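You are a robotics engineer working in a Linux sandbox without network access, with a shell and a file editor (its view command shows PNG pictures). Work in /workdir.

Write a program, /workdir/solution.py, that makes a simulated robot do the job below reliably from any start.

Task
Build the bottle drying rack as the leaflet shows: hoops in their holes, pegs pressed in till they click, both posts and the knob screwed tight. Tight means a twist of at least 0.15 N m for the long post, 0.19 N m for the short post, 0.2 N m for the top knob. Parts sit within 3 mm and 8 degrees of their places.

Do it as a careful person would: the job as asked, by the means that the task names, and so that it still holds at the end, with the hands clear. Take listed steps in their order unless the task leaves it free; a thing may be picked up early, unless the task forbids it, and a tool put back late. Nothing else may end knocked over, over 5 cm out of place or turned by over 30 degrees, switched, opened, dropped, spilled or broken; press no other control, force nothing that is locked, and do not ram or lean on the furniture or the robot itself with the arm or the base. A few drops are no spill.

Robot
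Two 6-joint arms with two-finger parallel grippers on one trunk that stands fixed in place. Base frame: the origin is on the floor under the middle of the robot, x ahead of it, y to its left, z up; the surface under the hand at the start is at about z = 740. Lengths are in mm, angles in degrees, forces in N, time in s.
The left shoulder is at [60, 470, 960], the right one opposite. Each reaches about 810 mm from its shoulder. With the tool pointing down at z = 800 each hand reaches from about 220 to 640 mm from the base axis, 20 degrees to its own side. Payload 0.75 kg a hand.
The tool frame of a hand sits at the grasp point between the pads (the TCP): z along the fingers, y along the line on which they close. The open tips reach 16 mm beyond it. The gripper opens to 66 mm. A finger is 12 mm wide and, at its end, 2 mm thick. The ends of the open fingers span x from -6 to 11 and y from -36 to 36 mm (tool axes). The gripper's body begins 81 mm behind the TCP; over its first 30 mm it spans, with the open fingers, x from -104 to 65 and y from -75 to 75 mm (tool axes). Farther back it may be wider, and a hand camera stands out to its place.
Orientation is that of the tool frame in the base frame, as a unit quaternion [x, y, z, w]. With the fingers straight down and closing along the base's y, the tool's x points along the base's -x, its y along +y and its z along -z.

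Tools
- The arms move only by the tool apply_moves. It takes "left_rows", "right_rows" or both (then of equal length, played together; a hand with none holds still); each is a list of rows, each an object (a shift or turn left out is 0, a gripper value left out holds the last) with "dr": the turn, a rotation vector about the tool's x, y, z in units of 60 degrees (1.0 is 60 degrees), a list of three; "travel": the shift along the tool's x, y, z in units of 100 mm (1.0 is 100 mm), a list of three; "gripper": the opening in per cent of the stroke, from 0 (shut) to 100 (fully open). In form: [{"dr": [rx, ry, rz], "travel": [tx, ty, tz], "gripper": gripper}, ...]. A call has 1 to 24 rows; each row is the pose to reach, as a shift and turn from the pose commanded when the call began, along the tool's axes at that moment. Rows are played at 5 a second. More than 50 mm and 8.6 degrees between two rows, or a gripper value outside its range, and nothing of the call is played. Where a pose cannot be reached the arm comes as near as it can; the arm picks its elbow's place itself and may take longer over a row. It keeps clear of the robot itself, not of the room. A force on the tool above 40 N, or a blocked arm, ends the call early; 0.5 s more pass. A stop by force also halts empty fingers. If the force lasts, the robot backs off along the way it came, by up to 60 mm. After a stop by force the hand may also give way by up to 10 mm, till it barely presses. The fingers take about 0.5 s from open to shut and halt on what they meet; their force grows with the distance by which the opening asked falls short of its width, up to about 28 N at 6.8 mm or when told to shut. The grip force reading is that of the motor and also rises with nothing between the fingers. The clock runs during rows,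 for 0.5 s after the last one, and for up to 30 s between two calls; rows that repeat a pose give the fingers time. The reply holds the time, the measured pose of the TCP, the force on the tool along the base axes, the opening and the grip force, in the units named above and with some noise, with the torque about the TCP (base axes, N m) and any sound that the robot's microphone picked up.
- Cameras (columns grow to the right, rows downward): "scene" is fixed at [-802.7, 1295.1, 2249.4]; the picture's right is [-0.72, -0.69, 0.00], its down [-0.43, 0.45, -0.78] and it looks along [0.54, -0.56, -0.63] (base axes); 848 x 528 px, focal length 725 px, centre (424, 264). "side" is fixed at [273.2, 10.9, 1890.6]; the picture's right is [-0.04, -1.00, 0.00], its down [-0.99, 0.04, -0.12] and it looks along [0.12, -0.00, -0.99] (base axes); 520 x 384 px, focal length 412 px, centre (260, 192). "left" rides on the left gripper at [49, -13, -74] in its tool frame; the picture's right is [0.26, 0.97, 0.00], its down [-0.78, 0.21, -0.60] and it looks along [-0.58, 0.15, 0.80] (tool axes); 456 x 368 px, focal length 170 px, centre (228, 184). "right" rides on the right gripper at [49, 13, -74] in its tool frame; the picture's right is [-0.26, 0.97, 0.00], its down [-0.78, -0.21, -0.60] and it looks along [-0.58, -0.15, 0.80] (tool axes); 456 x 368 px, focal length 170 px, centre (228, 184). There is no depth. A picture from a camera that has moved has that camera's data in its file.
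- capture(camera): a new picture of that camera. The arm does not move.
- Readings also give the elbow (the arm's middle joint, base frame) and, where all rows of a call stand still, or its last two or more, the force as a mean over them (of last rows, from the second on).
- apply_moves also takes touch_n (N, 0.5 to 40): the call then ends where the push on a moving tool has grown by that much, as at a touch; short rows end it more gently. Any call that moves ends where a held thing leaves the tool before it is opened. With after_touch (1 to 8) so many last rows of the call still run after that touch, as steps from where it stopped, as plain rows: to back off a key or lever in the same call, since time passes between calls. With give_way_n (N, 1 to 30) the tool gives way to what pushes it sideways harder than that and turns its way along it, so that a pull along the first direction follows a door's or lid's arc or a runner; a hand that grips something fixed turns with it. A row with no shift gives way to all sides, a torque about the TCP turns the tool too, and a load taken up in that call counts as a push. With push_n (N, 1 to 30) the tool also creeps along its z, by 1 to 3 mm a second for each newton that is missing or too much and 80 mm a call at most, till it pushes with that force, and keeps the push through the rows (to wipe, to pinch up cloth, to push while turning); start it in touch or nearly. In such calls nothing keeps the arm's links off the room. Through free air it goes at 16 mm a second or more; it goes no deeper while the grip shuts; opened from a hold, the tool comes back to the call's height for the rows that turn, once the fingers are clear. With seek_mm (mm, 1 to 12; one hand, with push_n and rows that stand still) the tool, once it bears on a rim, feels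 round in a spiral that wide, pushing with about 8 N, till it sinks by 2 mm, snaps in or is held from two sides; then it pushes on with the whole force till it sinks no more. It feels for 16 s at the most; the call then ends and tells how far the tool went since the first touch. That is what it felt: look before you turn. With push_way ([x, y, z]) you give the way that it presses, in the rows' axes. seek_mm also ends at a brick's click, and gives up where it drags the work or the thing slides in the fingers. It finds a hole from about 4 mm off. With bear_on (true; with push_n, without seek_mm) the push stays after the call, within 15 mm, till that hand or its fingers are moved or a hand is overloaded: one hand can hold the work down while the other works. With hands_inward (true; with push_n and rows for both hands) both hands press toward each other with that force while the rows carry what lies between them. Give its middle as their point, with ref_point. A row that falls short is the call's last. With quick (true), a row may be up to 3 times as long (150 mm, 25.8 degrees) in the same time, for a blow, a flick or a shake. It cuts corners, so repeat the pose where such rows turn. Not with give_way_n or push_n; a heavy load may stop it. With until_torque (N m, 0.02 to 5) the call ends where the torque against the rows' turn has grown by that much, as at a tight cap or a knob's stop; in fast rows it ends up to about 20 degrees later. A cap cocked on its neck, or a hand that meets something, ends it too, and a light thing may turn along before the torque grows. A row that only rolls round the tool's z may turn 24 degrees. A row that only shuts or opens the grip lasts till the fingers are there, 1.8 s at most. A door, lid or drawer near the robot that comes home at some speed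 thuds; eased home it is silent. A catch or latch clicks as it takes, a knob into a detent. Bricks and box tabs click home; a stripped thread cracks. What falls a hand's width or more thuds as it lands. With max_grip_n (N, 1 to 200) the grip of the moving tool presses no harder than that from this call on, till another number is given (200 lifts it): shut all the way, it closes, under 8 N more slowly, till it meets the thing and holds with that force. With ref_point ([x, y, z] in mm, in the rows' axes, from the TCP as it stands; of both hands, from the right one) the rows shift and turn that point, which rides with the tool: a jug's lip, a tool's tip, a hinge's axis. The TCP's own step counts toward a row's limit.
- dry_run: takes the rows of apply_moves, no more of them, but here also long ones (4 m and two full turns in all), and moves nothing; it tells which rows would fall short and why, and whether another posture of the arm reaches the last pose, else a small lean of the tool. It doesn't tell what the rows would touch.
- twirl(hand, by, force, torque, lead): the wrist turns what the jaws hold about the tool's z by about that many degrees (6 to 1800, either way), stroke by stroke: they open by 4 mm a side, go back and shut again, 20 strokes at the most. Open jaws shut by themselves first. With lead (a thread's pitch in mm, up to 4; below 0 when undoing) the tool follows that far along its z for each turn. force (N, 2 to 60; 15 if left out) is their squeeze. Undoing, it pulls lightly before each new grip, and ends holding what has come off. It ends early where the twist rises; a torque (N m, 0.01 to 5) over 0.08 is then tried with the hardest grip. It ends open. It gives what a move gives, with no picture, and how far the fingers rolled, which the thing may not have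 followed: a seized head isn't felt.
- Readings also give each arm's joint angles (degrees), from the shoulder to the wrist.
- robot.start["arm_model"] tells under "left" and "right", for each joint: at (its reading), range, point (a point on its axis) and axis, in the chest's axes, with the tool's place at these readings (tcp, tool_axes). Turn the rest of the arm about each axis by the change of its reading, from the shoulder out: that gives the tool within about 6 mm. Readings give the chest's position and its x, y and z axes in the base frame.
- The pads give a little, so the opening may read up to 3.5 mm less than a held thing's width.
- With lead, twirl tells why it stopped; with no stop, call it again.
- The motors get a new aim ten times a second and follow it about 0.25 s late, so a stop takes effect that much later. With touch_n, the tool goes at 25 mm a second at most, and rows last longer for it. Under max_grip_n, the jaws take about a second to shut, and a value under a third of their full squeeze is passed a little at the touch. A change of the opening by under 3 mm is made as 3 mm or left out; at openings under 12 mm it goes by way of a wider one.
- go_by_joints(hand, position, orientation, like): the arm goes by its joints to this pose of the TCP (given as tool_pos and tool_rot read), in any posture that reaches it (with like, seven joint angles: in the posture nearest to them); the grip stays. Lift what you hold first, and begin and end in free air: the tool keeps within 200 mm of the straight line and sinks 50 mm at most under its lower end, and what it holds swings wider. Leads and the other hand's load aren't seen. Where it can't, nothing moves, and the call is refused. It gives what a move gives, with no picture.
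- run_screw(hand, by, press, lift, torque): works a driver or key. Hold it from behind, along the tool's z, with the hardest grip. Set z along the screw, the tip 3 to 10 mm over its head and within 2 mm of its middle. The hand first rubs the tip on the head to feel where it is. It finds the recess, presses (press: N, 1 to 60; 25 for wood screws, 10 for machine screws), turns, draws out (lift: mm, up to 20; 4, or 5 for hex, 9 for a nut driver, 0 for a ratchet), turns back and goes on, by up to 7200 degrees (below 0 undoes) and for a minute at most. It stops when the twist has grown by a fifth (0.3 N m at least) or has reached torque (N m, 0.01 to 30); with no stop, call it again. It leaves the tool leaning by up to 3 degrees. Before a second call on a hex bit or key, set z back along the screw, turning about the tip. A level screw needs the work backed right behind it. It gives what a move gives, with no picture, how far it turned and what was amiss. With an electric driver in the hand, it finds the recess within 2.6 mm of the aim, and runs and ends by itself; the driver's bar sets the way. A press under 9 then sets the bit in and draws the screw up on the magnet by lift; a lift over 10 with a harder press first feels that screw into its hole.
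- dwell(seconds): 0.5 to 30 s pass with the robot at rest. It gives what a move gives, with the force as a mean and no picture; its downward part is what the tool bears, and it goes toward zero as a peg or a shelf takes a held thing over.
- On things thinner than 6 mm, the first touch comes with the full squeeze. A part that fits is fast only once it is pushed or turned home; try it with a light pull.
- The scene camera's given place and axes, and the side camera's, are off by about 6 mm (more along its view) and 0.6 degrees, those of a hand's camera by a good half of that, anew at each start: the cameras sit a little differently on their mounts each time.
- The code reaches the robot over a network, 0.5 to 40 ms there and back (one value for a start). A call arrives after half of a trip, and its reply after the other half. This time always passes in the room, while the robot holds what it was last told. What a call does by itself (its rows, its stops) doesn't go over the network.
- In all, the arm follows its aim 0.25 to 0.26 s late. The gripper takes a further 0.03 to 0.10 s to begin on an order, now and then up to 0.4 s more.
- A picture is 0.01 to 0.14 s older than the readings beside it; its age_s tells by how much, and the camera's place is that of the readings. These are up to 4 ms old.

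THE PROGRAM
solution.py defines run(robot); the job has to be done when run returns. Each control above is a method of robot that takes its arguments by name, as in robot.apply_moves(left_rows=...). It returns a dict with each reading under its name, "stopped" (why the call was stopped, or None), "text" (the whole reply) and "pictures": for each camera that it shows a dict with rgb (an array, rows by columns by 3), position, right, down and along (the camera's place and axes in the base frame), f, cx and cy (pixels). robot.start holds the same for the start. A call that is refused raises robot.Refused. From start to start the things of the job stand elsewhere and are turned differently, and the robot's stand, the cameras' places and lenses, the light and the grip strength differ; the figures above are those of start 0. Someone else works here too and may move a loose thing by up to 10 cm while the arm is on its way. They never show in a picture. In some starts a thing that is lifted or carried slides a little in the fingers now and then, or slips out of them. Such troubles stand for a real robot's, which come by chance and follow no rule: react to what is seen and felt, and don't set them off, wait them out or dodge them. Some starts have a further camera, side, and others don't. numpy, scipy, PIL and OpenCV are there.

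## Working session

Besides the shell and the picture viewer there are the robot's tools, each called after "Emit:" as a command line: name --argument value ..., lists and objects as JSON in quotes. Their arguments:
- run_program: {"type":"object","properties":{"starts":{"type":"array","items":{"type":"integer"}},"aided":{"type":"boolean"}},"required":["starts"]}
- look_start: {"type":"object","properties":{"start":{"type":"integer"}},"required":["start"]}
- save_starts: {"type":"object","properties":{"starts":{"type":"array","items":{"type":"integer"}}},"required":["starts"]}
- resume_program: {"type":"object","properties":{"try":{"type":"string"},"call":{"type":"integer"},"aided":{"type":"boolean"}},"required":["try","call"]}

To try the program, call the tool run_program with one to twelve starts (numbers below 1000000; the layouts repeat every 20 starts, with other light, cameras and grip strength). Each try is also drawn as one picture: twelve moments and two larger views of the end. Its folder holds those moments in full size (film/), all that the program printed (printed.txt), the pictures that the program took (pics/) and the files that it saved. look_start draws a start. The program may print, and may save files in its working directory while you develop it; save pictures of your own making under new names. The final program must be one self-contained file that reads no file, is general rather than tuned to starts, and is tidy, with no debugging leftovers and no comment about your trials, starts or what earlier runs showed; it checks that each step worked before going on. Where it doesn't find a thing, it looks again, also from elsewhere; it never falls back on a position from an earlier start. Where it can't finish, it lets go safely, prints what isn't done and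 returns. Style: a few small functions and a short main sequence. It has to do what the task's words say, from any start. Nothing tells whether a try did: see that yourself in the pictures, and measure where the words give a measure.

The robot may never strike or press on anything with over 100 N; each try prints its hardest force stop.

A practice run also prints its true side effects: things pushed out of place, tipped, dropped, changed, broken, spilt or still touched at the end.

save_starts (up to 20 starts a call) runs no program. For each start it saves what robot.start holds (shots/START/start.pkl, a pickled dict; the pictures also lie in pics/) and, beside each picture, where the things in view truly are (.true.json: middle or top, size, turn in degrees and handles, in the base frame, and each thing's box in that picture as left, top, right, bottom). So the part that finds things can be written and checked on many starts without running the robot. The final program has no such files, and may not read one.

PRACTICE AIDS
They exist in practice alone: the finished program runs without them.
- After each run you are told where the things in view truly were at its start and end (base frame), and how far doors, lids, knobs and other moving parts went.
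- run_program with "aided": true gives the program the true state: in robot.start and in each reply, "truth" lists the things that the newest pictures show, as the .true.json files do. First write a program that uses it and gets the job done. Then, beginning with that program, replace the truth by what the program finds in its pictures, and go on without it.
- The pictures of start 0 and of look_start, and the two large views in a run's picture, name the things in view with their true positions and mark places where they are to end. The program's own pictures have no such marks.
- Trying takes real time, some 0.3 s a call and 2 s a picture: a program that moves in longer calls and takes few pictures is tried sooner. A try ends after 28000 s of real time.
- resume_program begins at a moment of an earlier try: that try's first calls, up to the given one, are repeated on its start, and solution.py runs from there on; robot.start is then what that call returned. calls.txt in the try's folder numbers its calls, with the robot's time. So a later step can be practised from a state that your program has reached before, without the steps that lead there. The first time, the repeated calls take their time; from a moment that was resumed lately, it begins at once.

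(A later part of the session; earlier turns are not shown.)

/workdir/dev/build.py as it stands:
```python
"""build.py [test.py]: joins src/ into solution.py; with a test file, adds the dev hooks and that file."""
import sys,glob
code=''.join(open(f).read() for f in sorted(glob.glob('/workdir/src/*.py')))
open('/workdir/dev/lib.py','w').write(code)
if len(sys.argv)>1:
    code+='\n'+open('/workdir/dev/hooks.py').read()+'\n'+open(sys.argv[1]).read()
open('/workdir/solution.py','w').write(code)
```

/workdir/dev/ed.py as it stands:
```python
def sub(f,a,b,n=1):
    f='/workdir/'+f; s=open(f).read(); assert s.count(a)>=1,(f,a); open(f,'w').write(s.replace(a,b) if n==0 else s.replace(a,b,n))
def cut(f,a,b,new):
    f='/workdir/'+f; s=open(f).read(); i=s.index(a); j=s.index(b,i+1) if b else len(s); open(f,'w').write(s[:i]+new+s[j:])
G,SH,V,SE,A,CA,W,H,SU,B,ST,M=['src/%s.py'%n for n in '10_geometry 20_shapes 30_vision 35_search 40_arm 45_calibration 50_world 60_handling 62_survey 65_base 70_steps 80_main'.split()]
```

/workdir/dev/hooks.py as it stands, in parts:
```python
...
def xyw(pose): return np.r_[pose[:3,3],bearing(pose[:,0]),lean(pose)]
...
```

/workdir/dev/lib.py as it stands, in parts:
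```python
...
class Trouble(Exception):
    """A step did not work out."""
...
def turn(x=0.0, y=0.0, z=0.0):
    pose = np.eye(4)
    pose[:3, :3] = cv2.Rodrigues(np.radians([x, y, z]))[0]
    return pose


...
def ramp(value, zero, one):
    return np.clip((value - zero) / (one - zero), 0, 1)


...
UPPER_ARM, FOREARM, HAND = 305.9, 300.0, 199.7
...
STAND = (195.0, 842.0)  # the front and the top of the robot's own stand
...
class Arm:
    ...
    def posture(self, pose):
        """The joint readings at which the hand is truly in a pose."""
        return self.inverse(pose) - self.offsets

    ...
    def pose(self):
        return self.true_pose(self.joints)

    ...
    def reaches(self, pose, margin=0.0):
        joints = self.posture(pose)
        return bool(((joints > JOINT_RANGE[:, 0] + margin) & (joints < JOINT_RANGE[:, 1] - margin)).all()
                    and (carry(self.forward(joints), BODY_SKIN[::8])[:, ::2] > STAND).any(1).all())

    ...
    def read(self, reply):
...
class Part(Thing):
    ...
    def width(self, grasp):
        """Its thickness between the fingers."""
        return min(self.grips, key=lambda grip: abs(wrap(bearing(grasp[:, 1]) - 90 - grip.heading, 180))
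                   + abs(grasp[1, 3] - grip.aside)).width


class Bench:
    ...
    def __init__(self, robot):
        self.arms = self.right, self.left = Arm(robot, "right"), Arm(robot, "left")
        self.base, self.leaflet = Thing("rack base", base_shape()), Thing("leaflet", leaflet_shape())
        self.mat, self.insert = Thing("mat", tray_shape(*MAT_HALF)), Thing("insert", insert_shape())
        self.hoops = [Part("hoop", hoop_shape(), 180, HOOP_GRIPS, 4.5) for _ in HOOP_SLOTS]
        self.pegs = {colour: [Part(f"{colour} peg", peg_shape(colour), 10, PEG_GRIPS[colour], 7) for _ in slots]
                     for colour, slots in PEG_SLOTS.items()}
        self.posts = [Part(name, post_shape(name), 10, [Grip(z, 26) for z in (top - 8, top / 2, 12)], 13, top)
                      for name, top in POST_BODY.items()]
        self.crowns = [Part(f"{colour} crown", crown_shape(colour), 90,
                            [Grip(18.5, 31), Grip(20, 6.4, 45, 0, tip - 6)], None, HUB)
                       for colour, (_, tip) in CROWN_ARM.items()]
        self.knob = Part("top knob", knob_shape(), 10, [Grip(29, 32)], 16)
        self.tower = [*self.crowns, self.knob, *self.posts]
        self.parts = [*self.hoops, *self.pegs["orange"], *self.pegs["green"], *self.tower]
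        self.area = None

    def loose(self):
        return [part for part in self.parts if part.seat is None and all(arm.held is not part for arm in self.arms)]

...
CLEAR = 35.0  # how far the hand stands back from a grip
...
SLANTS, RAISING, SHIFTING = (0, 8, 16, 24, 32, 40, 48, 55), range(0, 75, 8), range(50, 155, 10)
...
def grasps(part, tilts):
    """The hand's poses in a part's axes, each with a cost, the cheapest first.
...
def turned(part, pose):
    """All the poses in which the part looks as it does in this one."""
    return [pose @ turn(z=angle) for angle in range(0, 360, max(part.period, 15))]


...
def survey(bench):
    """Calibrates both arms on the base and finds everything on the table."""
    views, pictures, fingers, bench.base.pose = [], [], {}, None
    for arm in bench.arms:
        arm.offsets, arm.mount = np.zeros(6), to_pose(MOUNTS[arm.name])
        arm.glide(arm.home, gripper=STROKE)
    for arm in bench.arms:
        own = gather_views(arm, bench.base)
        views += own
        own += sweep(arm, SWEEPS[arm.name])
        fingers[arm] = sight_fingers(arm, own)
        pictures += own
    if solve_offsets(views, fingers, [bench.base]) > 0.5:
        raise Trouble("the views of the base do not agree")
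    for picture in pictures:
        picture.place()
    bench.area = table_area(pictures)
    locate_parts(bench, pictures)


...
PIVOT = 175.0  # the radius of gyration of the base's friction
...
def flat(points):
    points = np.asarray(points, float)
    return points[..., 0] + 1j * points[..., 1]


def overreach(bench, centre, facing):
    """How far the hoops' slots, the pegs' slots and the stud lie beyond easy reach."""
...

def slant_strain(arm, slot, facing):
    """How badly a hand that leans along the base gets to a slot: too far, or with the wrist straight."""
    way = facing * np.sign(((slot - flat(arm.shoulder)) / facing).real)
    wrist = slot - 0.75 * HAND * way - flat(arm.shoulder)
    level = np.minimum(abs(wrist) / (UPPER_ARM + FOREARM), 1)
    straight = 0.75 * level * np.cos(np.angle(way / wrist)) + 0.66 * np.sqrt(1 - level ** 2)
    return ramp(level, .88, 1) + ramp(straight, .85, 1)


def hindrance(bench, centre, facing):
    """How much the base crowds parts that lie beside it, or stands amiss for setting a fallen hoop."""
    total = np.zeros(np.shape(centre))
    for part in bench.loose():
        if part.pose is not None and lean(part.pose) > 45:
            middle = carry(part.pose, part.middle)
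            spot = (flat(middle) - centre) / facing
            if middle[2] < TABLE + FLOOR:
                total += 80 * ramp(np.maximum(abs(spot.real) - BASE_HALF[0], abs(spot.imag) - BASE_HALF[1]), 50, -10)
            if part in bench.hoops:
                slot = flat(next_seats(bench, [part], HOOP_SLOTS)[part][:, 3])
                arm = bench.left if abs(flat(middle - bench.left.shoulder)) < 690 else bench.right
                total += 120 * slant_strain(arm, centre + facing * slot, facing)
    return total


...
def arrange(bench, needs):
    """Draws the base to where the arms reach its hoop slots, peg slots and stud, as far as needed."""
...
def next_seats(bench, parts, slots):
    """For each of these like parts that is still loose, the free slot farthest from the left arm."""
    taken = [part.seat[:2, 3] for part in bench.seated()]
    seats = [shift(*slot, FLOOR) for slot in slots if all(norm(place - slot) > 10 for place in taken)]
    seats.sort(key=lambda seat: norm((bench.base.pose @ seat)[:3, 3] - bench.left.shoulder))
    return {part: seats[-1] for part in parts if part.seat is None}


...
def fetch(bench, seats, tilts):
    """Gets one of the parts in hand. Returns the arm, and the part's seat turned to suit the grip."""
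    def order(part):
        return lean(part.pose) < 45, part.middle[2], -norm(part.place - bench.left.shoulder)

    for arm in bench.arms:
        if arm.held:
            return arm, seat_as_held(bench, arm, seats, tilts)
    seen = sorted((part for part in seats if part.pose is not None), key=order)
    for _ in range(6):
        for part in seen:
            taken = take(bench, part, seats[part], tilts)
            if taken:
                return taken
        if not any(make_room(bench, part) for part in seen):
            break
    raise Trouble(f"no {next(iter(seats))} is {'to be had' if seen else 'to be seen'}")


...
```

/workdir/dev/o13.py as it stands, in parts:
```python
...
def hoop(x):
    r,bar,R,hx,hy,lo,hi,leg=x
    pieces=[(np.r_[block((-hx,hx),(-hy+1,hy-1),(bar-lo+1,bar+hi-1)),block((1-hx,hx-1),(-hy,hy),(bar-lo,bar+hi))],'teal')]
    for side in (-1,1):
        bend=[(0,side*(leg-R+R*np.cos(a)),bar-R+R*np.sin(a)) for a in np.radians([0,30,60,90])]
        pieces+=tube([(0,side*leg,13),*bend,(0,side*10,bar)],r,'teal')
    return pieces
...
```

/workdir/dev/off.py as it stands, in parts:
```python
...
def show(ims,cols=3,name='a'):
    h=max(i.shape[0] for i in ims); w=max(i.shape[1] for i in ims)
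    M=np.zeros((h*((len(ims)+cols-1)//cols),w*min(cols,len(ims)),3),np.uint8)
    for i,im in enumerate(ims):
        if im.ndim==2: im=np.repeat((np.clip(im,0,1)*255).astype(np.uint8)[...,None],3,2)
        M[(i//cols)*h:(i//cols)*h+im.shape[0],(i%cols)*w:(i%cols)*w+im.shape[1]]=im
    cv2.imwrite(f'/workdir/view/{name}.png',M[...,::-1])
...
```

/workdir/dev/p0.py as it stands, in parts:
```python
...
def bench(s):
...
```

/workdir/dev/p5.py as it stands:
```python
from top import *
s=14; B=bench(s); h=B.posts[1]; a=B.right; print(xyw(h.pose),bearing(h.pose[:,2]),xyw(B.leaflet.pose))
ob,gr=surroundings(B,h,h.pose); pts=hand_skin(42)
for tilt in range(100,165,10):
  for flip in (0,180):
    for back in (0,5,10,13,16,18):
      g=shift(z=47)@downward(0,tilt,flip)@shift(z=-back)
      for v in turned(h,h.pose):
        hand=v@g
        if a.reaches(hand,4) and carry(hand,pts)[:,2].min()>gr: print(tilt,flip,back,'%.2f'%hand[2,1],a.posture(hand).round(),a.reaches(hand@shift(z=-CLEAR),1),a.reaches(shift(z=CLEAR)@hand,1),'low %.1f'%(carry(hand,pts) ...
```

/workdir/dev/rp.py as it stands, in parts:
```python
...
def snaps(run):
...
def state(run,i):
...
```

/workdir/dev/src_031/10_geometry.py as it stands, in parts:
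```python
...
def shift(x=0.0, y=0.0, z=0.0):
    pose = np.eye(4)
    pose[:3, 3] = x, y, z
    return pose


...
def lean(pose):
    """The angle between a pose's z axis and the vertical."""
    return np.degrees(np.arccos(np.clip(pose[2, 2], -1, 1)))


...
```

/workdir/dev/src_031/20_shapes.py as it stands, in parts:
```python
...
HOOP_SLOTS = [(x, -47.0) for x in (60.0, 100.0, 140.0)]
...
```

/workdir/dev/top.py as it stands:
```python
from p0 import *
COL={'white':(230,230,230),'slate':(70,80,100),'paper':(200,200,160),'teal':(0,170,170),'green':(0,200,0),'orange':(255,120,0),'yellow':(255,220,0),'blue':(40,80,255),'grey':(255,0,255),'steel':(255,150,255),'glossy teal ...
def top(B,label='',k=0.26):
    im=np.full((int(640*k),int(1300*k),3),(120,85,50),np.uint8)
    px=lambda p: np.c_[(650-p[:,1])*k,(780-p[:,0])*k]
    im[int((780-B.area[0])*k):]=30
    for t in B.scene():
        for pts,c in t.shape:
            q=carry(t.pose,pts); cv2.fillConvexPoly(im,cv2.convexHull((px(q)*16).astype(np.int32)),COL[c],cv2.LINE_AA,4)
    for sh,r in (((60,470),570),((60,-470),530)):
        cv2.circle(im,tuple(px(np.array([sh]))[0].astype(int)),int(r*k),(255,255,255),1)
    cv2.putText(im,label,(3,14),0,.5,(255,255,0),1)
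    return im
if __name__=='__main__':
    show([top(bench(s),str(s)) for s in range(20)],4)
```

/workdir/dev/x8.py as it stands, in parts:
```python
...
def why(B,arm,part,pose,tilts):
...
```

```bash
cd /workdir/dev; cat > x16.py <<'E'
from x8 import *
np.set_printoptions(legacy='1.25')
run='035_start325'
S=snaps(run); j=min(k for k in S if k>=216); B,_,_=state(run,j)
part=[p for p in B.loose() if p.pose is not None and 'hoop' in p.name][0]
seat=next_seats(B,[part],HOOP_SLOTS)[part]; goal=B.base.pose@seat
print(xyw(goal), hindrance(B,flat(B.base.place),flat(B.base.pose[:,0])))
for arm in B.arms:
    why(B,arm,part,goal,SLANTS)
    for cost,g in grasps(part,SLANTS[-2:]):
        for v in turned(part,goal):
            if part.width(g)>50: print(arm.name,round(180-lean(g)),(v@g)[:3,2].round(1),arm.posture(v@g),arm.reaches(v@g,4),arm.reaches(v@g@shift(z=-CLEAR),1))
E
python3 x16.py | awk 'NR<8 || NR%3==0'| cut -c1-200; cat p3.py; cat ../src/10_geometry.py; cat ../src/20_shapes.py
```

```text
[ 320.2   29.1  756.8 -178.2    0.3] 0.0
hoop right ground 758.0 {(11, 0): (57.9, True, 12.1), (11, 8): (57.8, True, 12.3), (11, 16): (58.1, True, 12.5), (11, 24): (58.7, True, 12.8), (11, 32): (72.3, True, 14.0), (11, 40): (72.2, True, 14.0
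right 48 [-0.7 -0.  -0.7] [  50.5   92.3   -0.2   37.8  118.9 -121.5] False False
right 48 [ 0.7  0.  -0.7] [ 76.9  60.2  66.1 -60.8  58.6 111.8] True False
right 55 [-0.8 -0.  -0.6] [  49.5   93.9   -0.2   43.6  122.  -120.3] False False
right 55 [ 0.8  0.  -0.6] [ 78.5  62.   66.9 -69.   61.7 119.1] True False
right 48 [-0.7 -0.  -0.7] [  50.3   92.    -0.2   37.8  119.3 -121.5] False False
right 48 [-0.7 -0.  -0.7] [ 50.5  92.3  -0.2  37.8 118.9  58.5] False False
right 55 [ 0.8  0.  -0.6] [ 79.   61.5  67.3 -68.7  62.  119.2] True False
right 48 [-0.7 -0.  -0.7] [  50.1   91.7   -0.2   37.8  119.6 -121.5] False False
right 55 [ 0.8  0.  -0.6] [ 79.4  61.1  67.6 -68.5  62.3 119.2] False False
right 55 [-0.8 -0.  -0.6] [ 49.3  93.6  -0.2  43.6 122.4  59.7] False False
right 48 [ 0.7  0.  -0.7] [ 77.8  58.9  67.  -60.3  59.5 111.9] False False
right 48 [-0.7 -0.  -0.7] [ 50.1  91.7  -0.2  37.8 119.6  58.5] False False
right 55 [ 0.8  0.  -0.6] [ 79.4  61.1  67.6 -68.5  62.3 -60.8] False False
right 55 [-0.8 -0.  -0.6] [  48.7   93.1   -0.2   43.6  123.1 -120.3] False False
right 48 [ 0.7  0.  -0.7] [ 77.8  58.9  67.  -60.3  59.5 -68.1] False False
right 48 [-0.7 -0.  -0.7] [ 49.8  91.4  -0.2  37.8 120.1  58.5] False False
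right 55 [ 0.8  0.  -0.6] [ 79.9  60.5  68.  -68.2  62.8 -60.8] False False
left 48 [ 0.7  0.  -0.7] [ -76.6   53.2   81.2   62.6   51.9 -122. ] False False
left 48 [-0.7 -0.  -0.7] [-47.3  84.3  15.7 -37.2 108.7 126.4] False False
left 48 [ 0.7  0.  -0.7] [-76.6  53.2  81.2  62.6  51.9  58. ] False False
left 55 [-0.8 -0.  -0.6] [-46.5  94.2  -0.  -45.1 117.7 -60. ] False False
left 48 [ 0.7  0.  -0.7] [ -77.4   52.2   81.6   61.9   52.6 -121.8] False False
left 48 [-0.7 -0.  -0.7] [-47.3  84.3  15.7 -37.2 108.7 -53.6] False False
left 55 [ 0.8  0.  -0.6] [-78.9  54.9  81.9  69.7  56.4  50.8] False False
left 55 [-0.8 -0.  -0.6] [-45.8  93.5  -0.  -45.1 118.7 120. ] False False
left 48 [ 0.7  0.  -0.7] [-77.4  52.2  81.6  61.9  52.6  58.2] False False
left 48 [-0.7 -0.  -0.7] [-46.7  88.2   6.4 -38.4 113.3 123.3] False False
left 55 [ 0.8  0.  -0.6] [ -80.    53.9   82.4   68.8   57.2 -129. ] False False
left 55 [-0.8 -0.  -0.6] [-45.8  93.5  -0.  -45.1 118.7 -60. ] False False
left 48 [ 0.7  0.  -0.7] [-78.   51.6  81.9  61.4  53.2  58.4] False False
"""dry run of the planner with a random lying peg/hoop: p3.py seed n"""
from top import *
import lib
def fake_pick(b,a,p,g):
    a.held,a.grasp=p,g; OUT.append('%s%s%.0f/%d'%(a.name[0].upper(),p.name[0],180-lean(g),carry(g,(0,0,10))[2])+'s'*int(abs(g[1,3])>20)) if p is LOST else None
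def fake_put(b,a,pose):
    a.held.pose=pose; OUT.append('>%s'%('up' if lean(pose)<5 else 'LY')) if a.held is LOST else None; a.held=None
def fake_drag(b,a,g,m):
    c,u=pulled(flat(b.base.place),flat(b.base.pose[:,0]),flat(carry(g,(3,0,12))),m); b.base.pose=shift(c.real,c.imag,740)@turn(z=np.angle(u,1)); LOST is None or OUT.append("D")
lib.pick,lib.put_down,lib.drag=fake_pick,fake_put,fake_drag
lib.travel=lambda *a,**k:None
def drop(B,p,seat):
    a=p.place[:2]; b=(B.base.pose@seat)[:2,3]
    for _ in range(999):
        c=a+(b-a)*rng.uniform(0,.7)+rng.normal(0,45,2); z=B.ground(np.r_[c,0])
        pose=shift(*c,z+p.rest+.5)@turn(z=rng.uniform(0,360))@shift(-p.middle[2])@turn(y=90); pts=carry(pose,p.skin)
        if pts[:,0].min()>B.area[0] and B.obstacles(p,over=z).query(pts)[0].min()>2.5 and min(B.ground(q) for q in pts[::40])>z-10 and max(B.ground(q) for q in pts[::40])<z+6: p.pose=pose; return 'z%d'%(z-740)
def step(B,seats,n,k):
    global LOST
    arrange(B,n)
    if k==K:
        LOST=max((p for p in seats()),key=lambda p:(-p.middle[2],norm(p.place-B.left.shoulder))); OUT.append(drop(B,LOST,seats()[LOST])+' %s %s'%(LOST.name[0],np.r_[carry(LOST.pose,LOST.middle)[:2],bearing(LOST.pose[:,2])].round()))
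    if k==K: arrange(B,n)
    a,seat=fetch(B,seats(),SLANTS); p=a.held; a.held=None; p.seat=seat
ims=[]
for seed in range(int(sys.argv[1]),int(sys.argv[1])+int(sys.argv[2])):
    rng=np.random.default_rng(seed); s=seed%20; K=rng.integers(9); LOST=None
    f=f'cache/arr{s}.pkl'; B=bench(s); B.insert.pose=B.insert.pose@turn(z=180*(B.insert.pose[1,0]>0)); OUT=[]; t0=time.time(); k=0
    if not os.path.exists(f): arrange(B,(1,.25,.25)); pickle.dump([t.pose for t in (B.base,*B.parts)],open(f,'wb'))
    for t,p in zip((B.base,*B.parts),pickle.load(open(f,'rb'))): t.pose=p
    try:
        for k in range(9):
            if LOST is None or LOST.seat is None:
                if k<3: step(B,lambda:next_seats(B,B.hoops,HOOP_SLOTS),(1,.25,.25),k)
                else: step(B,lambda:next_seats(B,B.pegs['orange'],PEG_SLOTS['orange'])|next_seats(B,B.pegs['green'],PEG_SLOTS['green']),(0,1,.7),k)
    except Trouble as e: OUT.append('TROUBLE '+str(e)[:14]); ims.append(top(B,str(seed),.4))
    print('%2d k%d'%(seed,K),' '.join(OUT),'%ds'%(time.time()-t0),flush=True)
if ims: show(ims,3,'p%s'%sys.argv[1])
"""Builds the bottle drying rack: hoops, pegs, then the tower of posts, crowns and knob.

Each arm first calibrates itself on the rack base. Things are found by their colours and
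measured by fitting the outlines of simple models to the hand cameras' pictures.
Lengths are in mm, angles in degrees, poses are 4 x 4 matrices.
"""
import collections
import copy
import functools
import itertools

import cv2
import numpy as np
from numpy.linalg import inv, norm
from scipy.optimize import least_squares
from scipy.spatial import ConvexHull, cKDTree
from scipy.spatial.transform import Rotation

TABLE = 740.0
UP = np.array([0.0, 0.0, 1.0])


class Trouble(Exception):
    """A step did not work out."""


class Moved(Trouble):
    """A thing is not where it was last seen."""

    def __init__(self, thing):
        super().__init__(f"the {thing} is not where it was seen")


# ------------------------------------------------------------------ geometry

def shift(x=0.0, y=0.0, z=0.0):
    pose = np.eye(4)
    pose[:3, 3] = x, y, z
    return pose


def turn(x=0.0, y=0.0, z=0.0):
    pose = np.eye(4)
    pose[:3, :3] = cv2.Rodrigues(np.radians([x, y, z]))[0]
    return pose


def to_pose(six):
    return shift(*six[:3]) @ turn(*six[3:])


def to_six(pose):
    return np.r_[pose[:3, 3], Rotation.from_matrix(pose[:3, :3]).as_rotvec(degrees=True)]


def carry(pose, points):
    return np.asarray(points, float) @ pose[:3, :3].T + pose[:3, 3]


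def bearing(vector):
    return np.degrees(np.arctan2(vector[1], vector[0]))


def lean(pose):
    """The angle between a pose's z axis and the vertical."""
    return np.degrees(np.arccos(np.clip(pose[2, 2], -1, 1)))


def wrap(angle, period=360):
    return (angle + period / 2) % period - period / 2


def between(start, goal, share):
    """The pose a share of the way along the straight line from start to goal."""
    return start @ to_pose(share * to_six(inv(start) @ goal))


def line(start, goal, pace, angle=6.5):
    """Poses along the straight line to the goal, at most that many mm and degrees apart."""
    change = to_six(inv(start) @ goal)
    count = int(max(norm(change[:3]) / pace, norm(change[3:]) / angle)) + 1
    return [between(start, goal, (i + 1) / count) for i in range(count)]


def downward(heading, tilt=0.0, roll=0.0):
    """Fingers down, tipped by tilt toward the heading, then rolled about themselves."""
    return turn(z=heading) @ turn(y=180 - tilt) @ turn(z=roll)


def ramp(value, zero, one):
    return np.clip((value - zero) / (one - zero), 0, 1)


# ------------------------------------------------------------------ shapes
# A shape is a list of convex pieces, each (corner points, colour).

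FLAT = ("white", "slate", "paper")
PLAIN = ("grey", "steel")
FLOOR, RIM, SOCKET_TOP = 18.0, 22.4, 30.0
BASE_HALF = (180.0, 90.0)
HOOP_SLOTS = [(x, -47.0) for x in (60.0, 100.0, 140.0)]
PEG_SLOTS = {colour: [(x, y) for x in (-15.0, -80.0, -145.0)]
             for colour, y in (("orange", -45.0), ("green", 50.0))}
STUD = (105.0, 40.0)
PIN = 12.0
PEG_LENGTH = {"orange": 87.0, "green": 142.0}
POST_BODY = {"long post": 95.0, "short post": 55.0}
STUD_LENGTH = 24.0
HUB = 14.0
CROWN_ARM = {"yellow": (38.4, 52.6), "blue": (25.1, 38.5)}
MAT_HALF, INSERT_HALF = (126.5, 118.5), (108.5, 126.5)
STROKE = 66.0


def rod(start, end, radius, end_radius=None, sides=24):
    start, end = np.array(start, float), np.array(end, float)
    axis = (end - start) / norm(end - start)
    first = np.cross(axis, [1, 0, 0] if abs(axis[0]) < 0.9 else [0, 1, 0])
    first /= norm(first)
    angles = np.linspace(0, 2 * np.pi, sides, endpoint=False)
    ring = np.outer(np.cos(angles), first) + np.outer(np.sin(angles), np.cross(axis, first))
    return np.r_[start + radius * ring, end + (end_radius or radius) * ring]


def lathe(profile, at=(0.0, 0.0)):
    """The corner points of an upright round piece with these (height, radius) pairs."""
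    return np.concatenate([rod((*at, z), (*at, z + 1), radius)[:24] for z, radius in profile])


def block(x, y, z):
    return np.array(list(itertools.product(x, y, z)), float)


def tube(points, radius, colour):
    return [(rod(a, b, radius, sides=12), colour) for a, b in zip(points, points[1:])]


def base_shape():
    tray = np.r_[block((-180, 180), (-90, 90), (6, FLOOR)), block((-179, 179), (-89, 89), [RIM])]
    sockets = [((x, y + side), "teal") for x, y in HOOP_SLOTS for side in (-25, 25)]
    sockets += [(at, colour) for colour, slots in PEG_SLOTS.items() for at in slots]
    return [(tray, "white")] + [(lathe([(FLOOR, 8.8), (SOCKET_TOP, 8.8)], at), colour)
                                for at, colour in sockets]


def tray_shape(half_x, half_y):
    corners = itertools.product((12 - half_x, half_x - 12), (12 - half_y, half_y - 12))
    return [(np.concatenate([lathe([(2, 12), (9, 12)], at) for at in corners]), "slate")]


def insert_shape():
    sleeves = itertools.product((-70, 0, 70), (-95, -45, 25, 95))
    return tray_shape(*INSERT_HALF) + [(lathe([(6, 7), (18, 7)], at), "slate") for at in sleeves]


def hoop_shape():
    grip = np.r_[block((-5.5, 5.5), (-11, 11), (62, 73)), block((-4.5, 4.5), (-12, 12), (61, 74))]
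    pieces = [(grip, "glossy teal")]
    for side in (-1, 1):
        bend = [(0, side * (13.5 + 11.5 * np.cos(a)), 57.5 + 11.5 * np.sin(a))
                for a in np.radians([0, 30, 60, 90])]
        leg = [(0, side * 25, 0), (0, side * 25, PIN + 1), *bend, (0, side * 10, 69)]
        pieces += tube(leg, 3.3, "glossy teal")
    return pieces


def peg_shape(colour):
    dome = [(PEG_LENGTH[colour] - 6 + 6 * np.sin(a), 5.9 * np.cos(a)) for a in (0, .5, 1, 1.4)]
    return [(lathe([(PIN + 3, 6.15)] + dome), colour), (lathe([(PIN, 8.95), (PIN + 3, 8.95)]), colour),
            (lathe([(0, 2.6), (1.5, 3.9), (PIN, 3.9)]), colour)]


def post_shape(name):
    top = POST_BODY[name]
    return [(lathe([(0, 13), (top, 13)]), "grey"),
            (lathe([(top, 4.2), (top + STUD_LENGTH, 4.2)]), "steel")]


def crown_shape(colour):
    knee, tip = CROWN_ARM[colour]
    pieces = [(lathe([(0, 15.8), (HUB, 15.8)]), colour)]
    for angle in (45, 135, 225, 315):
        arm = carry(turn(z=angle), [(12, 0, 6), (knee, 0, 7), (tip, 0, 30)])
        pieces += tube(arm, 3.2, colour)
    return pieces


def knob_shape():
    return [(lathe([(0, 16), (26, 16), (32, 11)]), "glossy teal")]


def leaflet_shape():
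    return [(np.r_[block((0, 3), (-210, 210), [3]), block((150, 153), (-210, 210), [310])], "paper")]


def skin(pieces, spacing):
    """Points all over the surfaces of convex pieces."""
    found = []
    for points in pieces:
        count = int(norm(np.ptp(points, axis=0)) / spacing) + 1
        first, second = np.triu_indices(count + 1)
        weights = np.c_[first, second - first, count - second] / count
        found.append((weights @ points[ConvexHull(points, qhull_options="QJ").simplices]).reshape(-1, 3))
    found = np.concatenate(found)
    return found[np.unique(np.round(found / spacing) @ (1e6, 1e3, 1), return_index=True)[1]]


def finger_pieces(opening):
    """The wedges of the two fingers, then their roots, in the tool frame."""
    wedge = np.r_[block((8.1, -1.8), (0.1, 1.9), [15.9]), block([18.6], (6.6, 24.5), [-36]),
                  block([-20.1], (5.1, 16), [-36])]
    knuckle = np.r_[wedge[4:], block((27, -29), (7, 30), (-44, -60))]
    root = block((20, -29), (8, 30), (-58, -76))
    return [(piece + [0, opening / 2, 0]) * [1, side, 1]
            for piece in (wedge, knuckle, root) for side in (-1, 1)]


FINGER_SKIN = np.r_[skin(finger_pieces(0)[1:2], 3), skin(finger_pieces(0)[3::2], 8)]
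BODY_SKIN = skin([block((-104, 65), (-75, 75), (-81, -111)), block((25, 78), (-38, 38), (-58, -81)),
                  block((-45, 45), (-45, 45), (-111, -240))], 10)


def hand_skin(opening):
    finger = FINGER_SKIN + (0, min(opening, STROKE) / 2, 0)
    return np.r_[finger, finger * (1, -1, 1), BODY_SKIN]


class Thing:
    """Something on the table. Its pose is None until it is found."""

    def __init__(self, name, shape, pose=None):
        self.name, self.shape, self.pose = name, shape, pose
        self.seat = None     # its pose on the base, once it is in place
        self.carrier = self  # the base, once it is fast on it

    def skin(self):
        return np.concatenate([skin([points], 6 if colour in FLAT else 3) for points, colour in self.shape])

    @property
    def place(self):
        return self.pose[:3, 3]

    def __repr__(self):
        return self.name
```

```bash
cd /workdir/dev; nproc; cat ed.py; sed -e 's/K=rng.integers(9)/K=rng.integers(3)/' -e 's/rng.uniform(0,.7)/rng.uniform(0,.9)/' p3.py > p5.py; for i in 0 1 2 3; do (timeout 500 python3 p5.py $((1000+i*20)) 20 > /tmp/p5_$i.txt 2>&1 &) ; done; sleep 240; cat /tmp/p5_?.txt | grep -c .; cat /tmp/p5_?.txt | grep TROUBLE
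```

```text
2
def sub(f,a,b,n=1):
    f='/workdir/'+f; s=open(f).read(); assert s.count(a)>=1,(f,a); open(f,'w').write(s.replace(a,b) if n==0 else s.replace(a,b,n))
def cut(f,a,b,new):
    f='/workdir/'+f; s=open(f).read(); i=s.index(a); j=s.index(b,i+1) if b else len(s); open(f,'w').write(s[:i]+new+s[j:])
G,SH,V,SE,A,CA,W,H,SU,B,ST,M=['src/%s.py'%n for n in '10_geometry 20_shapes 30_vision 35_search 40_arm 45_calibration 50_world 60_handling 62_survey 65_base 70_steps 80_main'.split()]
64
1009 k2 z5 h [400. 241.  10.] D D TROUBLE no hoop is to  91s
1025 k2 z5 h [ 333.  274. -130.] TROUBLE no hoop is to  8s
1028 k1 z0 h [431.  64. -28.] D D TROUBLE no hoop is to  47s
1045 k2 z5 h [369. 285. -88.] TROUBLE no hoop is to  86s
1049 k2 z0 h [360. 113. 153.] Lh90/45s >LY D D TROUBLE no hoop is to  28s
1065 k2 z5 h [435. 264. 176.] TROUBLE no hoop is to  172s
```

```bash
cd /workdir/dev; sleep 120; cat /tmp/p5_?.txt | grep -c .; cat /tmp/p5_?.txt | grep TROUBLE; cat top.py; cat > x17.py <<'E'
import cv2,glob,numpy as np
ims=[cv2.imread(f) for f in sorted(glob.glob('/workdir/view/p10[0246]0.png'))]
w=max(i.shape[1] for i in ims)
cv2.imwrite('/workdir/view/a.png',np.concatenate([np.pad(i,((0,0),(0,w-i.shape[1]),(0,0))) for i in ims]))
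print([i.shape for i in ims])
E
python3 x17.py
```

```text
80
1009 k2 z5 h [400. 241.  10.] D D TROUBLE no hoop is to  91s
1025 k2 z5 h [ 333.  274. -130.] TROUBLE no hoop is to  8s
1028 k1 z0 h [431.  64. -28.] D D TROUBLE no hoop is to  47s
1045 k2 z5 h [369. 285. -88.] TROUBLE no hoop is to  86s
1049 k2 z0 h [360. 113. 153.] Lh90/45s >LY D D TROUBLE no hoop is to  28s
1065 k2 z5 h [435. 264. 176.] TROUBLE no hoop is to  172s
from p0 import *
COL={'white':(230,230,230),'slate':(70,80,100),'paper':(200,200,160),'teal':(0,170,170),'green':(0,200,0),'orange':(255,120,0),'yellow':(255,220,0),'blue':(40,80,255),'grey':(255,0,255),'steel':(255,150,255),'glossy teal':(0,255,255)}
def top(B,label='',k=0.26):
    im=np.full((int(640*k),int(1300*k),3),(120,85,50),np.uint8)
    px=lambda p: np.c_[(650-p[:,1])*k,(780-p[:,0])*k]
    im[int((780-B.area[0])*k):]=30
    for t in B.scene():
        for pts,c in t.shape:
            q=carry(t.pose,pts); cv2.fillConvexPoly(im,cv2.convexHull((px(q)*16).astype(np.int32)),COL[c],cv2.LINE_AA,4)
    for sh,r in (((60,470),570),((60,-470),530)):
        cv2.circle(im,tuple(px(np.array([sh]))[0].astype(int)),int(r*k),(255,255,255),1)
    cv2.putText(im,label,(3,14),0,.5,(255,255,0),1)
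    return im
if __name__=='__main__':
    show([top(bench(s),str(s)) for s in range(20)],4)
[(256, 520, 3), (256, 1040, 3), (256, 1040, 3), (256, 520, 3)]
```

View /workdir/view/a.png

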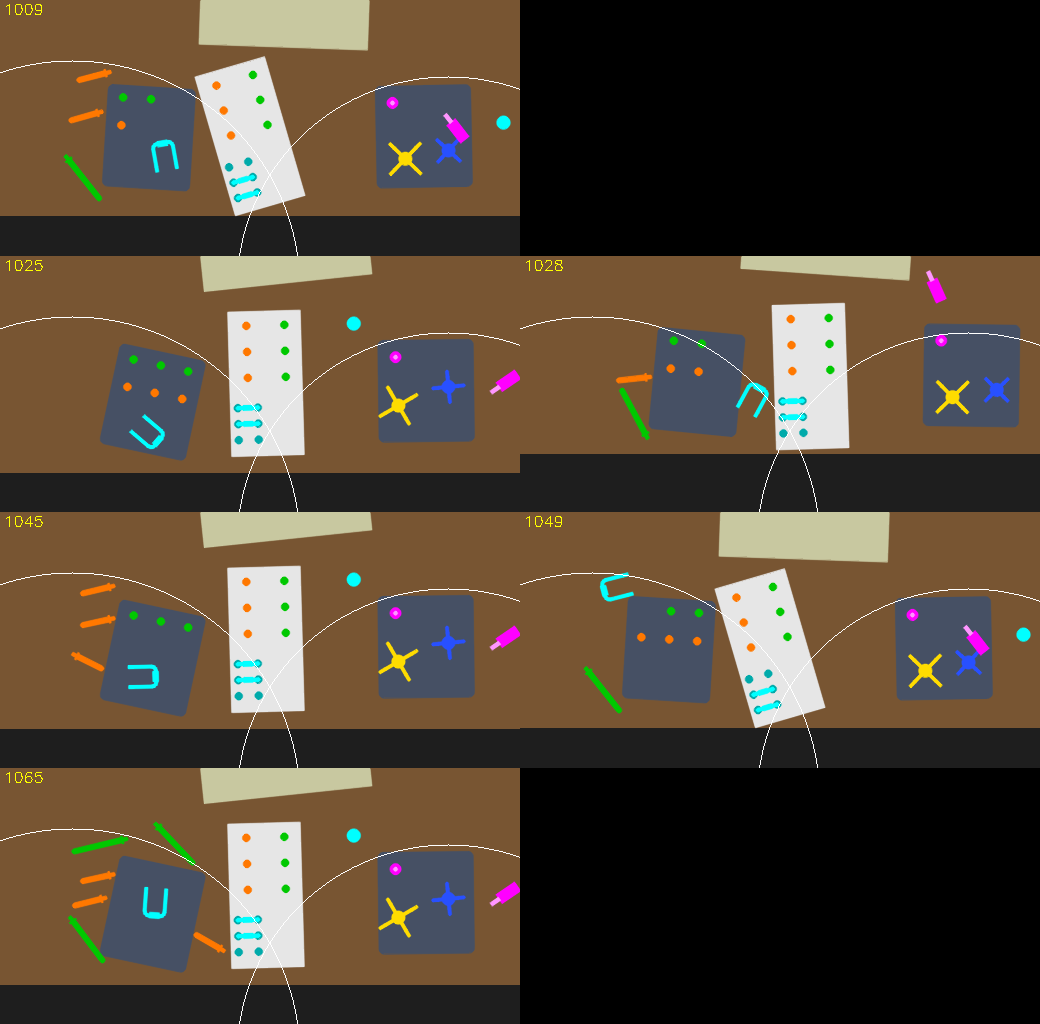

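```bash
cd /workdir/dev; cat > e.py <<'E'
from ed import *
cut(B,'def slant_strain','def hindrance','''def slant_strain(arm, slot, facing):
    """How badly a hand that leans along the base gets to a slot: too far, the wrist straight or at the stand."""
    way = facing * np.sign(((slot - flat(arm.shoulder)) / facing).real)
    wrist = slot - 0.75 * HAND * way - flat(arm.shoulder)
    level = np.minimum(abs(wrist) / (UPPER_ARM + FOREARM), 1)
    straight = 0.75 * level * np.cos(np.angle(way / wrist)) + 0.66 * np.sqrt(1 - level ** 2)
    return ramp(level, .88, 1) + ramp(straight, .85, 1) + ramp(wrist.real + arm.shoulder[0] - STAND[0], 45, -45)


''')
E
python3 e.py; cd ..; python3 dev/build.py dev/t0.py; cd dev; (for s in 1009 1025 1028; do python3 p5.py $s 1; done > /tmp/a.txt 2>&1 &); for s in 1045 1049 1065; do python3 p5.py $s 1; done; sleep 5; cat /tmp/a.txt
```

```text
1045 k2 z5 h [369. 285. -88.] D D Lh90/25s >LY Lh48/46 6s
1049 k2 z0 h [360. 113. 153.] Lh90/45s >LY D D D D TROUBLE no hoop is to  19s
1065 k2 z5 h [435. 264. 176.] D D Lh55/47 4s
```

```bash
cd /workdir/dev; cat /tmp/a.txt; cat > x18.py <<'E'
from top import *
B=bench(9); hoop=B.hoops[0]; arm=B.left
G=[g for c,g in grasps(hoop,SLANTS[-2:]) if hoop.width(g)>50]
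print(len(G))
xs=np.arange(260,560,12); ys=np.arange(-160,200,12); ims=[]
for yaw in range(-200,-50,15):
    im=np.zeros((len(xs),len(ys),3),np.uint8)
    for i,x in enumerate(xs):
        for j,y in enumerate(ys):
            ok=0
            for t,bit in ((0,1),(180,2)):
                p=shift(x,y,758)@turn(z=yaw+t)
                for g in G[::2]+G[1::2]:
                    h=p@g
                    if arm.reaches(h,4) and arm.reaches(h@shift(z=-CLEAR),1) and arm.reaches(shift(z=CLEAR)@h,1): ok|=bit; break
            s=slant_strain(arm,np.array(x+1j*y),np.exp(1j*np.radians(yaw)))
            im[len(xs)-1-i,len(ys)-1-j]=(255*min(s,1),130*(ok&1)+100*(ok>0),200*(ok>>1))
    im=cv2.resize(im,None,fx=7,fy=7,interpolation=cv2.INTER_NEAREST); cv2.putText(im,str(yaw),(3,14),0,.5,(255,255,255),1); ims.append(np.pad(im,((2,2),(2,2),(0,0)),constant_values=255))
show(ims,5)
E
time python3 x18.py
```

```text
20
real	0m16.602s
user	0m16.180s
sys	0m0.047s
```

View /workdir/view/a.png

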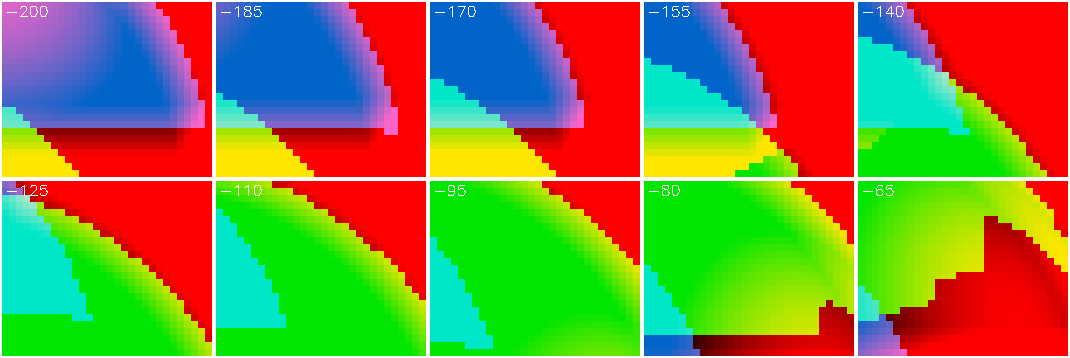

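```bash
cd /workdir/dev; sleep 45; cat /tmp/a.txt; ps aux | grep p5.py | head -3; cat > x19.py <<'E'
import sys; sys.argv=['p5.py',sys.argv[1],'1']
exec(open('p5.py').read())
from x8 import why
np.set_printoptions(legacy='1.25')
goal=B.base.pose@next_seats(B,[LOST],HOOP_SLOTS)[LOST]
print(xyw(B.base.pose),xyw(goal),hindrance(B,flat(B.base.place),flat(B.base.pose[:,0])),overreach(B,flat(B.base.place),flat(B.base.pose[:,0])))
why(B,B.left,LOST,goal,SLANTS[-2:]); why(B,B.left,LOST,LOST.pose,SLANTS[-2:])
show([top(B,'',.6)],1)
E
python3 x19.py 1049
```

```text
1009 k2 z5 h [400. 241.  10.] D D D D TROUBLE no hoop is to  55s
1025 k2 z5 h [ 333.  274. -130.] D D Lh80/45s >LY Lh48/46 4s
1028 k1 z0 h [431.  64. -28.] D D D Lh110/24s >LY D Lh55/47 11s
agent    30475  0.0  0.0   4320  2648 ?        S    10:02   0:00 grep p5.py
1049 k2 z0 h [360. 113. 153.] Lh90/45s >LY D D D D TROUBLE no hoop is to  19s
[ 452.1   13.1  740.  -155.5    0. ] [ 378.    31.   758.  -155.5    0. ] 0.11783366219109138 [ 0.  66.7  0. ]
hoop left ground 758.0 {(11, 55): (53.0, True, 14.0), (56.6, 48): (31.9, False, 9.0), (56.6, 55): (14.9, False, 7.4)}
hoop left ground 740.0 {(11, 48): (-70.5, True, 8.2), (56.6, 48): (2.9, True, 14.0), (56.6, 55): (3.0, True, 14.0)}
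```

```bash
cd /workdir/dev; cat > e.py <<'E'
from ed import *
sub(W,"        self.area = None\n","        self.area = None\n        self.dead_ends = []  # the base's poses in which the present step found no way\n")
sub(B,'''    """How much the base crowds parts that lie beside it, or stands amiss for setting a fallen hoop."""
    total = np.zeros(np.shape(centre))
''','''    """How much the base crowds fallen parts, stands amiss for setting them or is near a dead end."""
    total = np.zeros(np.shape(centre))
    for pose in bench.dead_ends:
        total += 100 * ramp(abs(centre - flat(pose[:, 3])) + PIVOT * abs(facing - flat(pose[:, 0])), 80, 0)
''')
sub(ST,'''    raise Trouble(f"no {next(iter(seats))} is {'to be had' if seen else 'to be seen'}")''','''    if seen:
        bench.dead_ends.append(bench.base.pose)
    raise Trouble(f"no {next(iter(seats))} is {'to be had' if seen else 'to be seen'}")''')
sub(M,'''    for arm in bench.arms:
        arm.mishaps.clear()
''','''    bench.dead_ends.clear()
    for arm in bench.arms:
        arm.mishaps.clear()
''')
sub('dev/p5.py','''    if k==K: arrange(B,n)
    a,seat=fetch(B,seats(),SLANTS); p=a.held''','''    B.dead_ends=[]
    for t in range(5):
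        try:
            if k==K: arrange(B,n)
            a,seat=fetch(B,seats(),SLANTS); break
        except Trouble:
            OUT.append('AGAIN')
            if t==4: raise
    p=a.held''')
E
python3 e.py; cd ..; python3 dev/build.py dev/t0.py; cd dev; cat p0.py | head -30; (python3 p5.py 1009 1 > /tmp/a.txt 2>&1 &); python3 p5.py 1049 1; sleep 60; cat /tmp/a.txt
```

```text
from ds import *
def bench(s):
    f=f'/workdir/dev/cache/start{s}.pkl'
    if not os.path.exists(f):
        C=pickle.load(open(f'/workdir/runs/{runname(s)}log.pkl','rb')); st={k:v for k,v in C[-1][2].items() if k!='pictures'}; pickle.dump({**{k:v for k,v in C[0][2].items() if k!='pictures'},**st},open(f,'wb'))
    class R: start=pickle.load(open(f,'rb'))
    B=Bench(R); cal,poses,B.area=pickle.load(open(f'/workdir/dev/cache/cal{s}.pkl','rb'))
    for a,c in zip((B.left,B.right),cal): a.offsets,a.mount,a.cast=c
    for t,p in zip((B.base,B.leaflet,B.mat,B.insert),poses): t.pose=p
    for p,q in zip(B.parts,pickle.load(open(f'/workdir/dev/cache/parts{s}.pkl','rb'))): p.pose=q
    return B
if __name__=='__main__':
  for s in range(20):
    B=bench(s); pts=np.concatenate([carry(t.pose,t.skin) for t in (B.mat,B.insert,B.leaflet)]); pts=pts[pts[:,2]<770][::3]; ob=pts[:,0]+1j*pts[:,1]; ob=ob[abs(ob.imag)<420]
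    X,Y,W=np.meshgrid(np.arange(280,600,10),np.arange(-140,200,10),np.arange(-270,-30,6)); c=(X+1j*Y).ravel(); u=np.exp(1j*np.radians(W.ravel()))
    SL,SR=60+470j,60-470j
    pg=np.max([abs(c+u*complex(*p)-SL)-(660 if k=='orange' else 650) for k in PEG_SLOTS for p in PEG_SLOTS[k]],0)
    hp=np.max([np.minimum(abs(c+u*(complex(*p)+85j)-SL),abs(c+u*(complex(*p)-85j)-SL))-575 for p in HOOP_SLOTS],0)
    sd=abs(c+u*complex(*STUD)-SR)-530
    edge=np.min([(c+u*complex(a*180,b*90)).real for a in(-1,1) for b in(-1,1)],0)-B.area[0]
    out=''
    for name,cost in (('all',np.max([pg,hp,sd*2],0)),('h+p',np.maximum(pg,hp)),('p+t',np.maximum(pg,sd*2))):
        for i in np.argsort(cost+1e3*(edge<5)):
            l=(ob-c[i])/u[i]
            if np.maximum(abs(l.real)-180,abs(l.imag)-90).min()>10: break
        out+=' | %s %4.0f (%d,%d,%d) sd%4.0f'%(name,cost[i],c[i].real,c[i].imag,np.angle(u[i],1),sd[i])
    print('%2d'%s,xyw(B.base.pose)[[0,1,3]].round(),out)
1049 k2 z0 h [360. 113. 153.] Lh90/45s >LY D D D D AGAIN D D AGAIN D AGAIN D AGAIN D D AGAIN TROUBLE no hoop is to  38s
1009 k2 z5 h [400. 241.  10.] D D D D AGAIN D D Lh80/45s >LY Lh55/44 57s
```

```bash
cd /workdir; python3 dev/build.py dev/t0.py; python3 -c "import ast;ast.parse(open('solution.py').read())"; grep -c SABOTAGE solution.py
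```

```text
0
```

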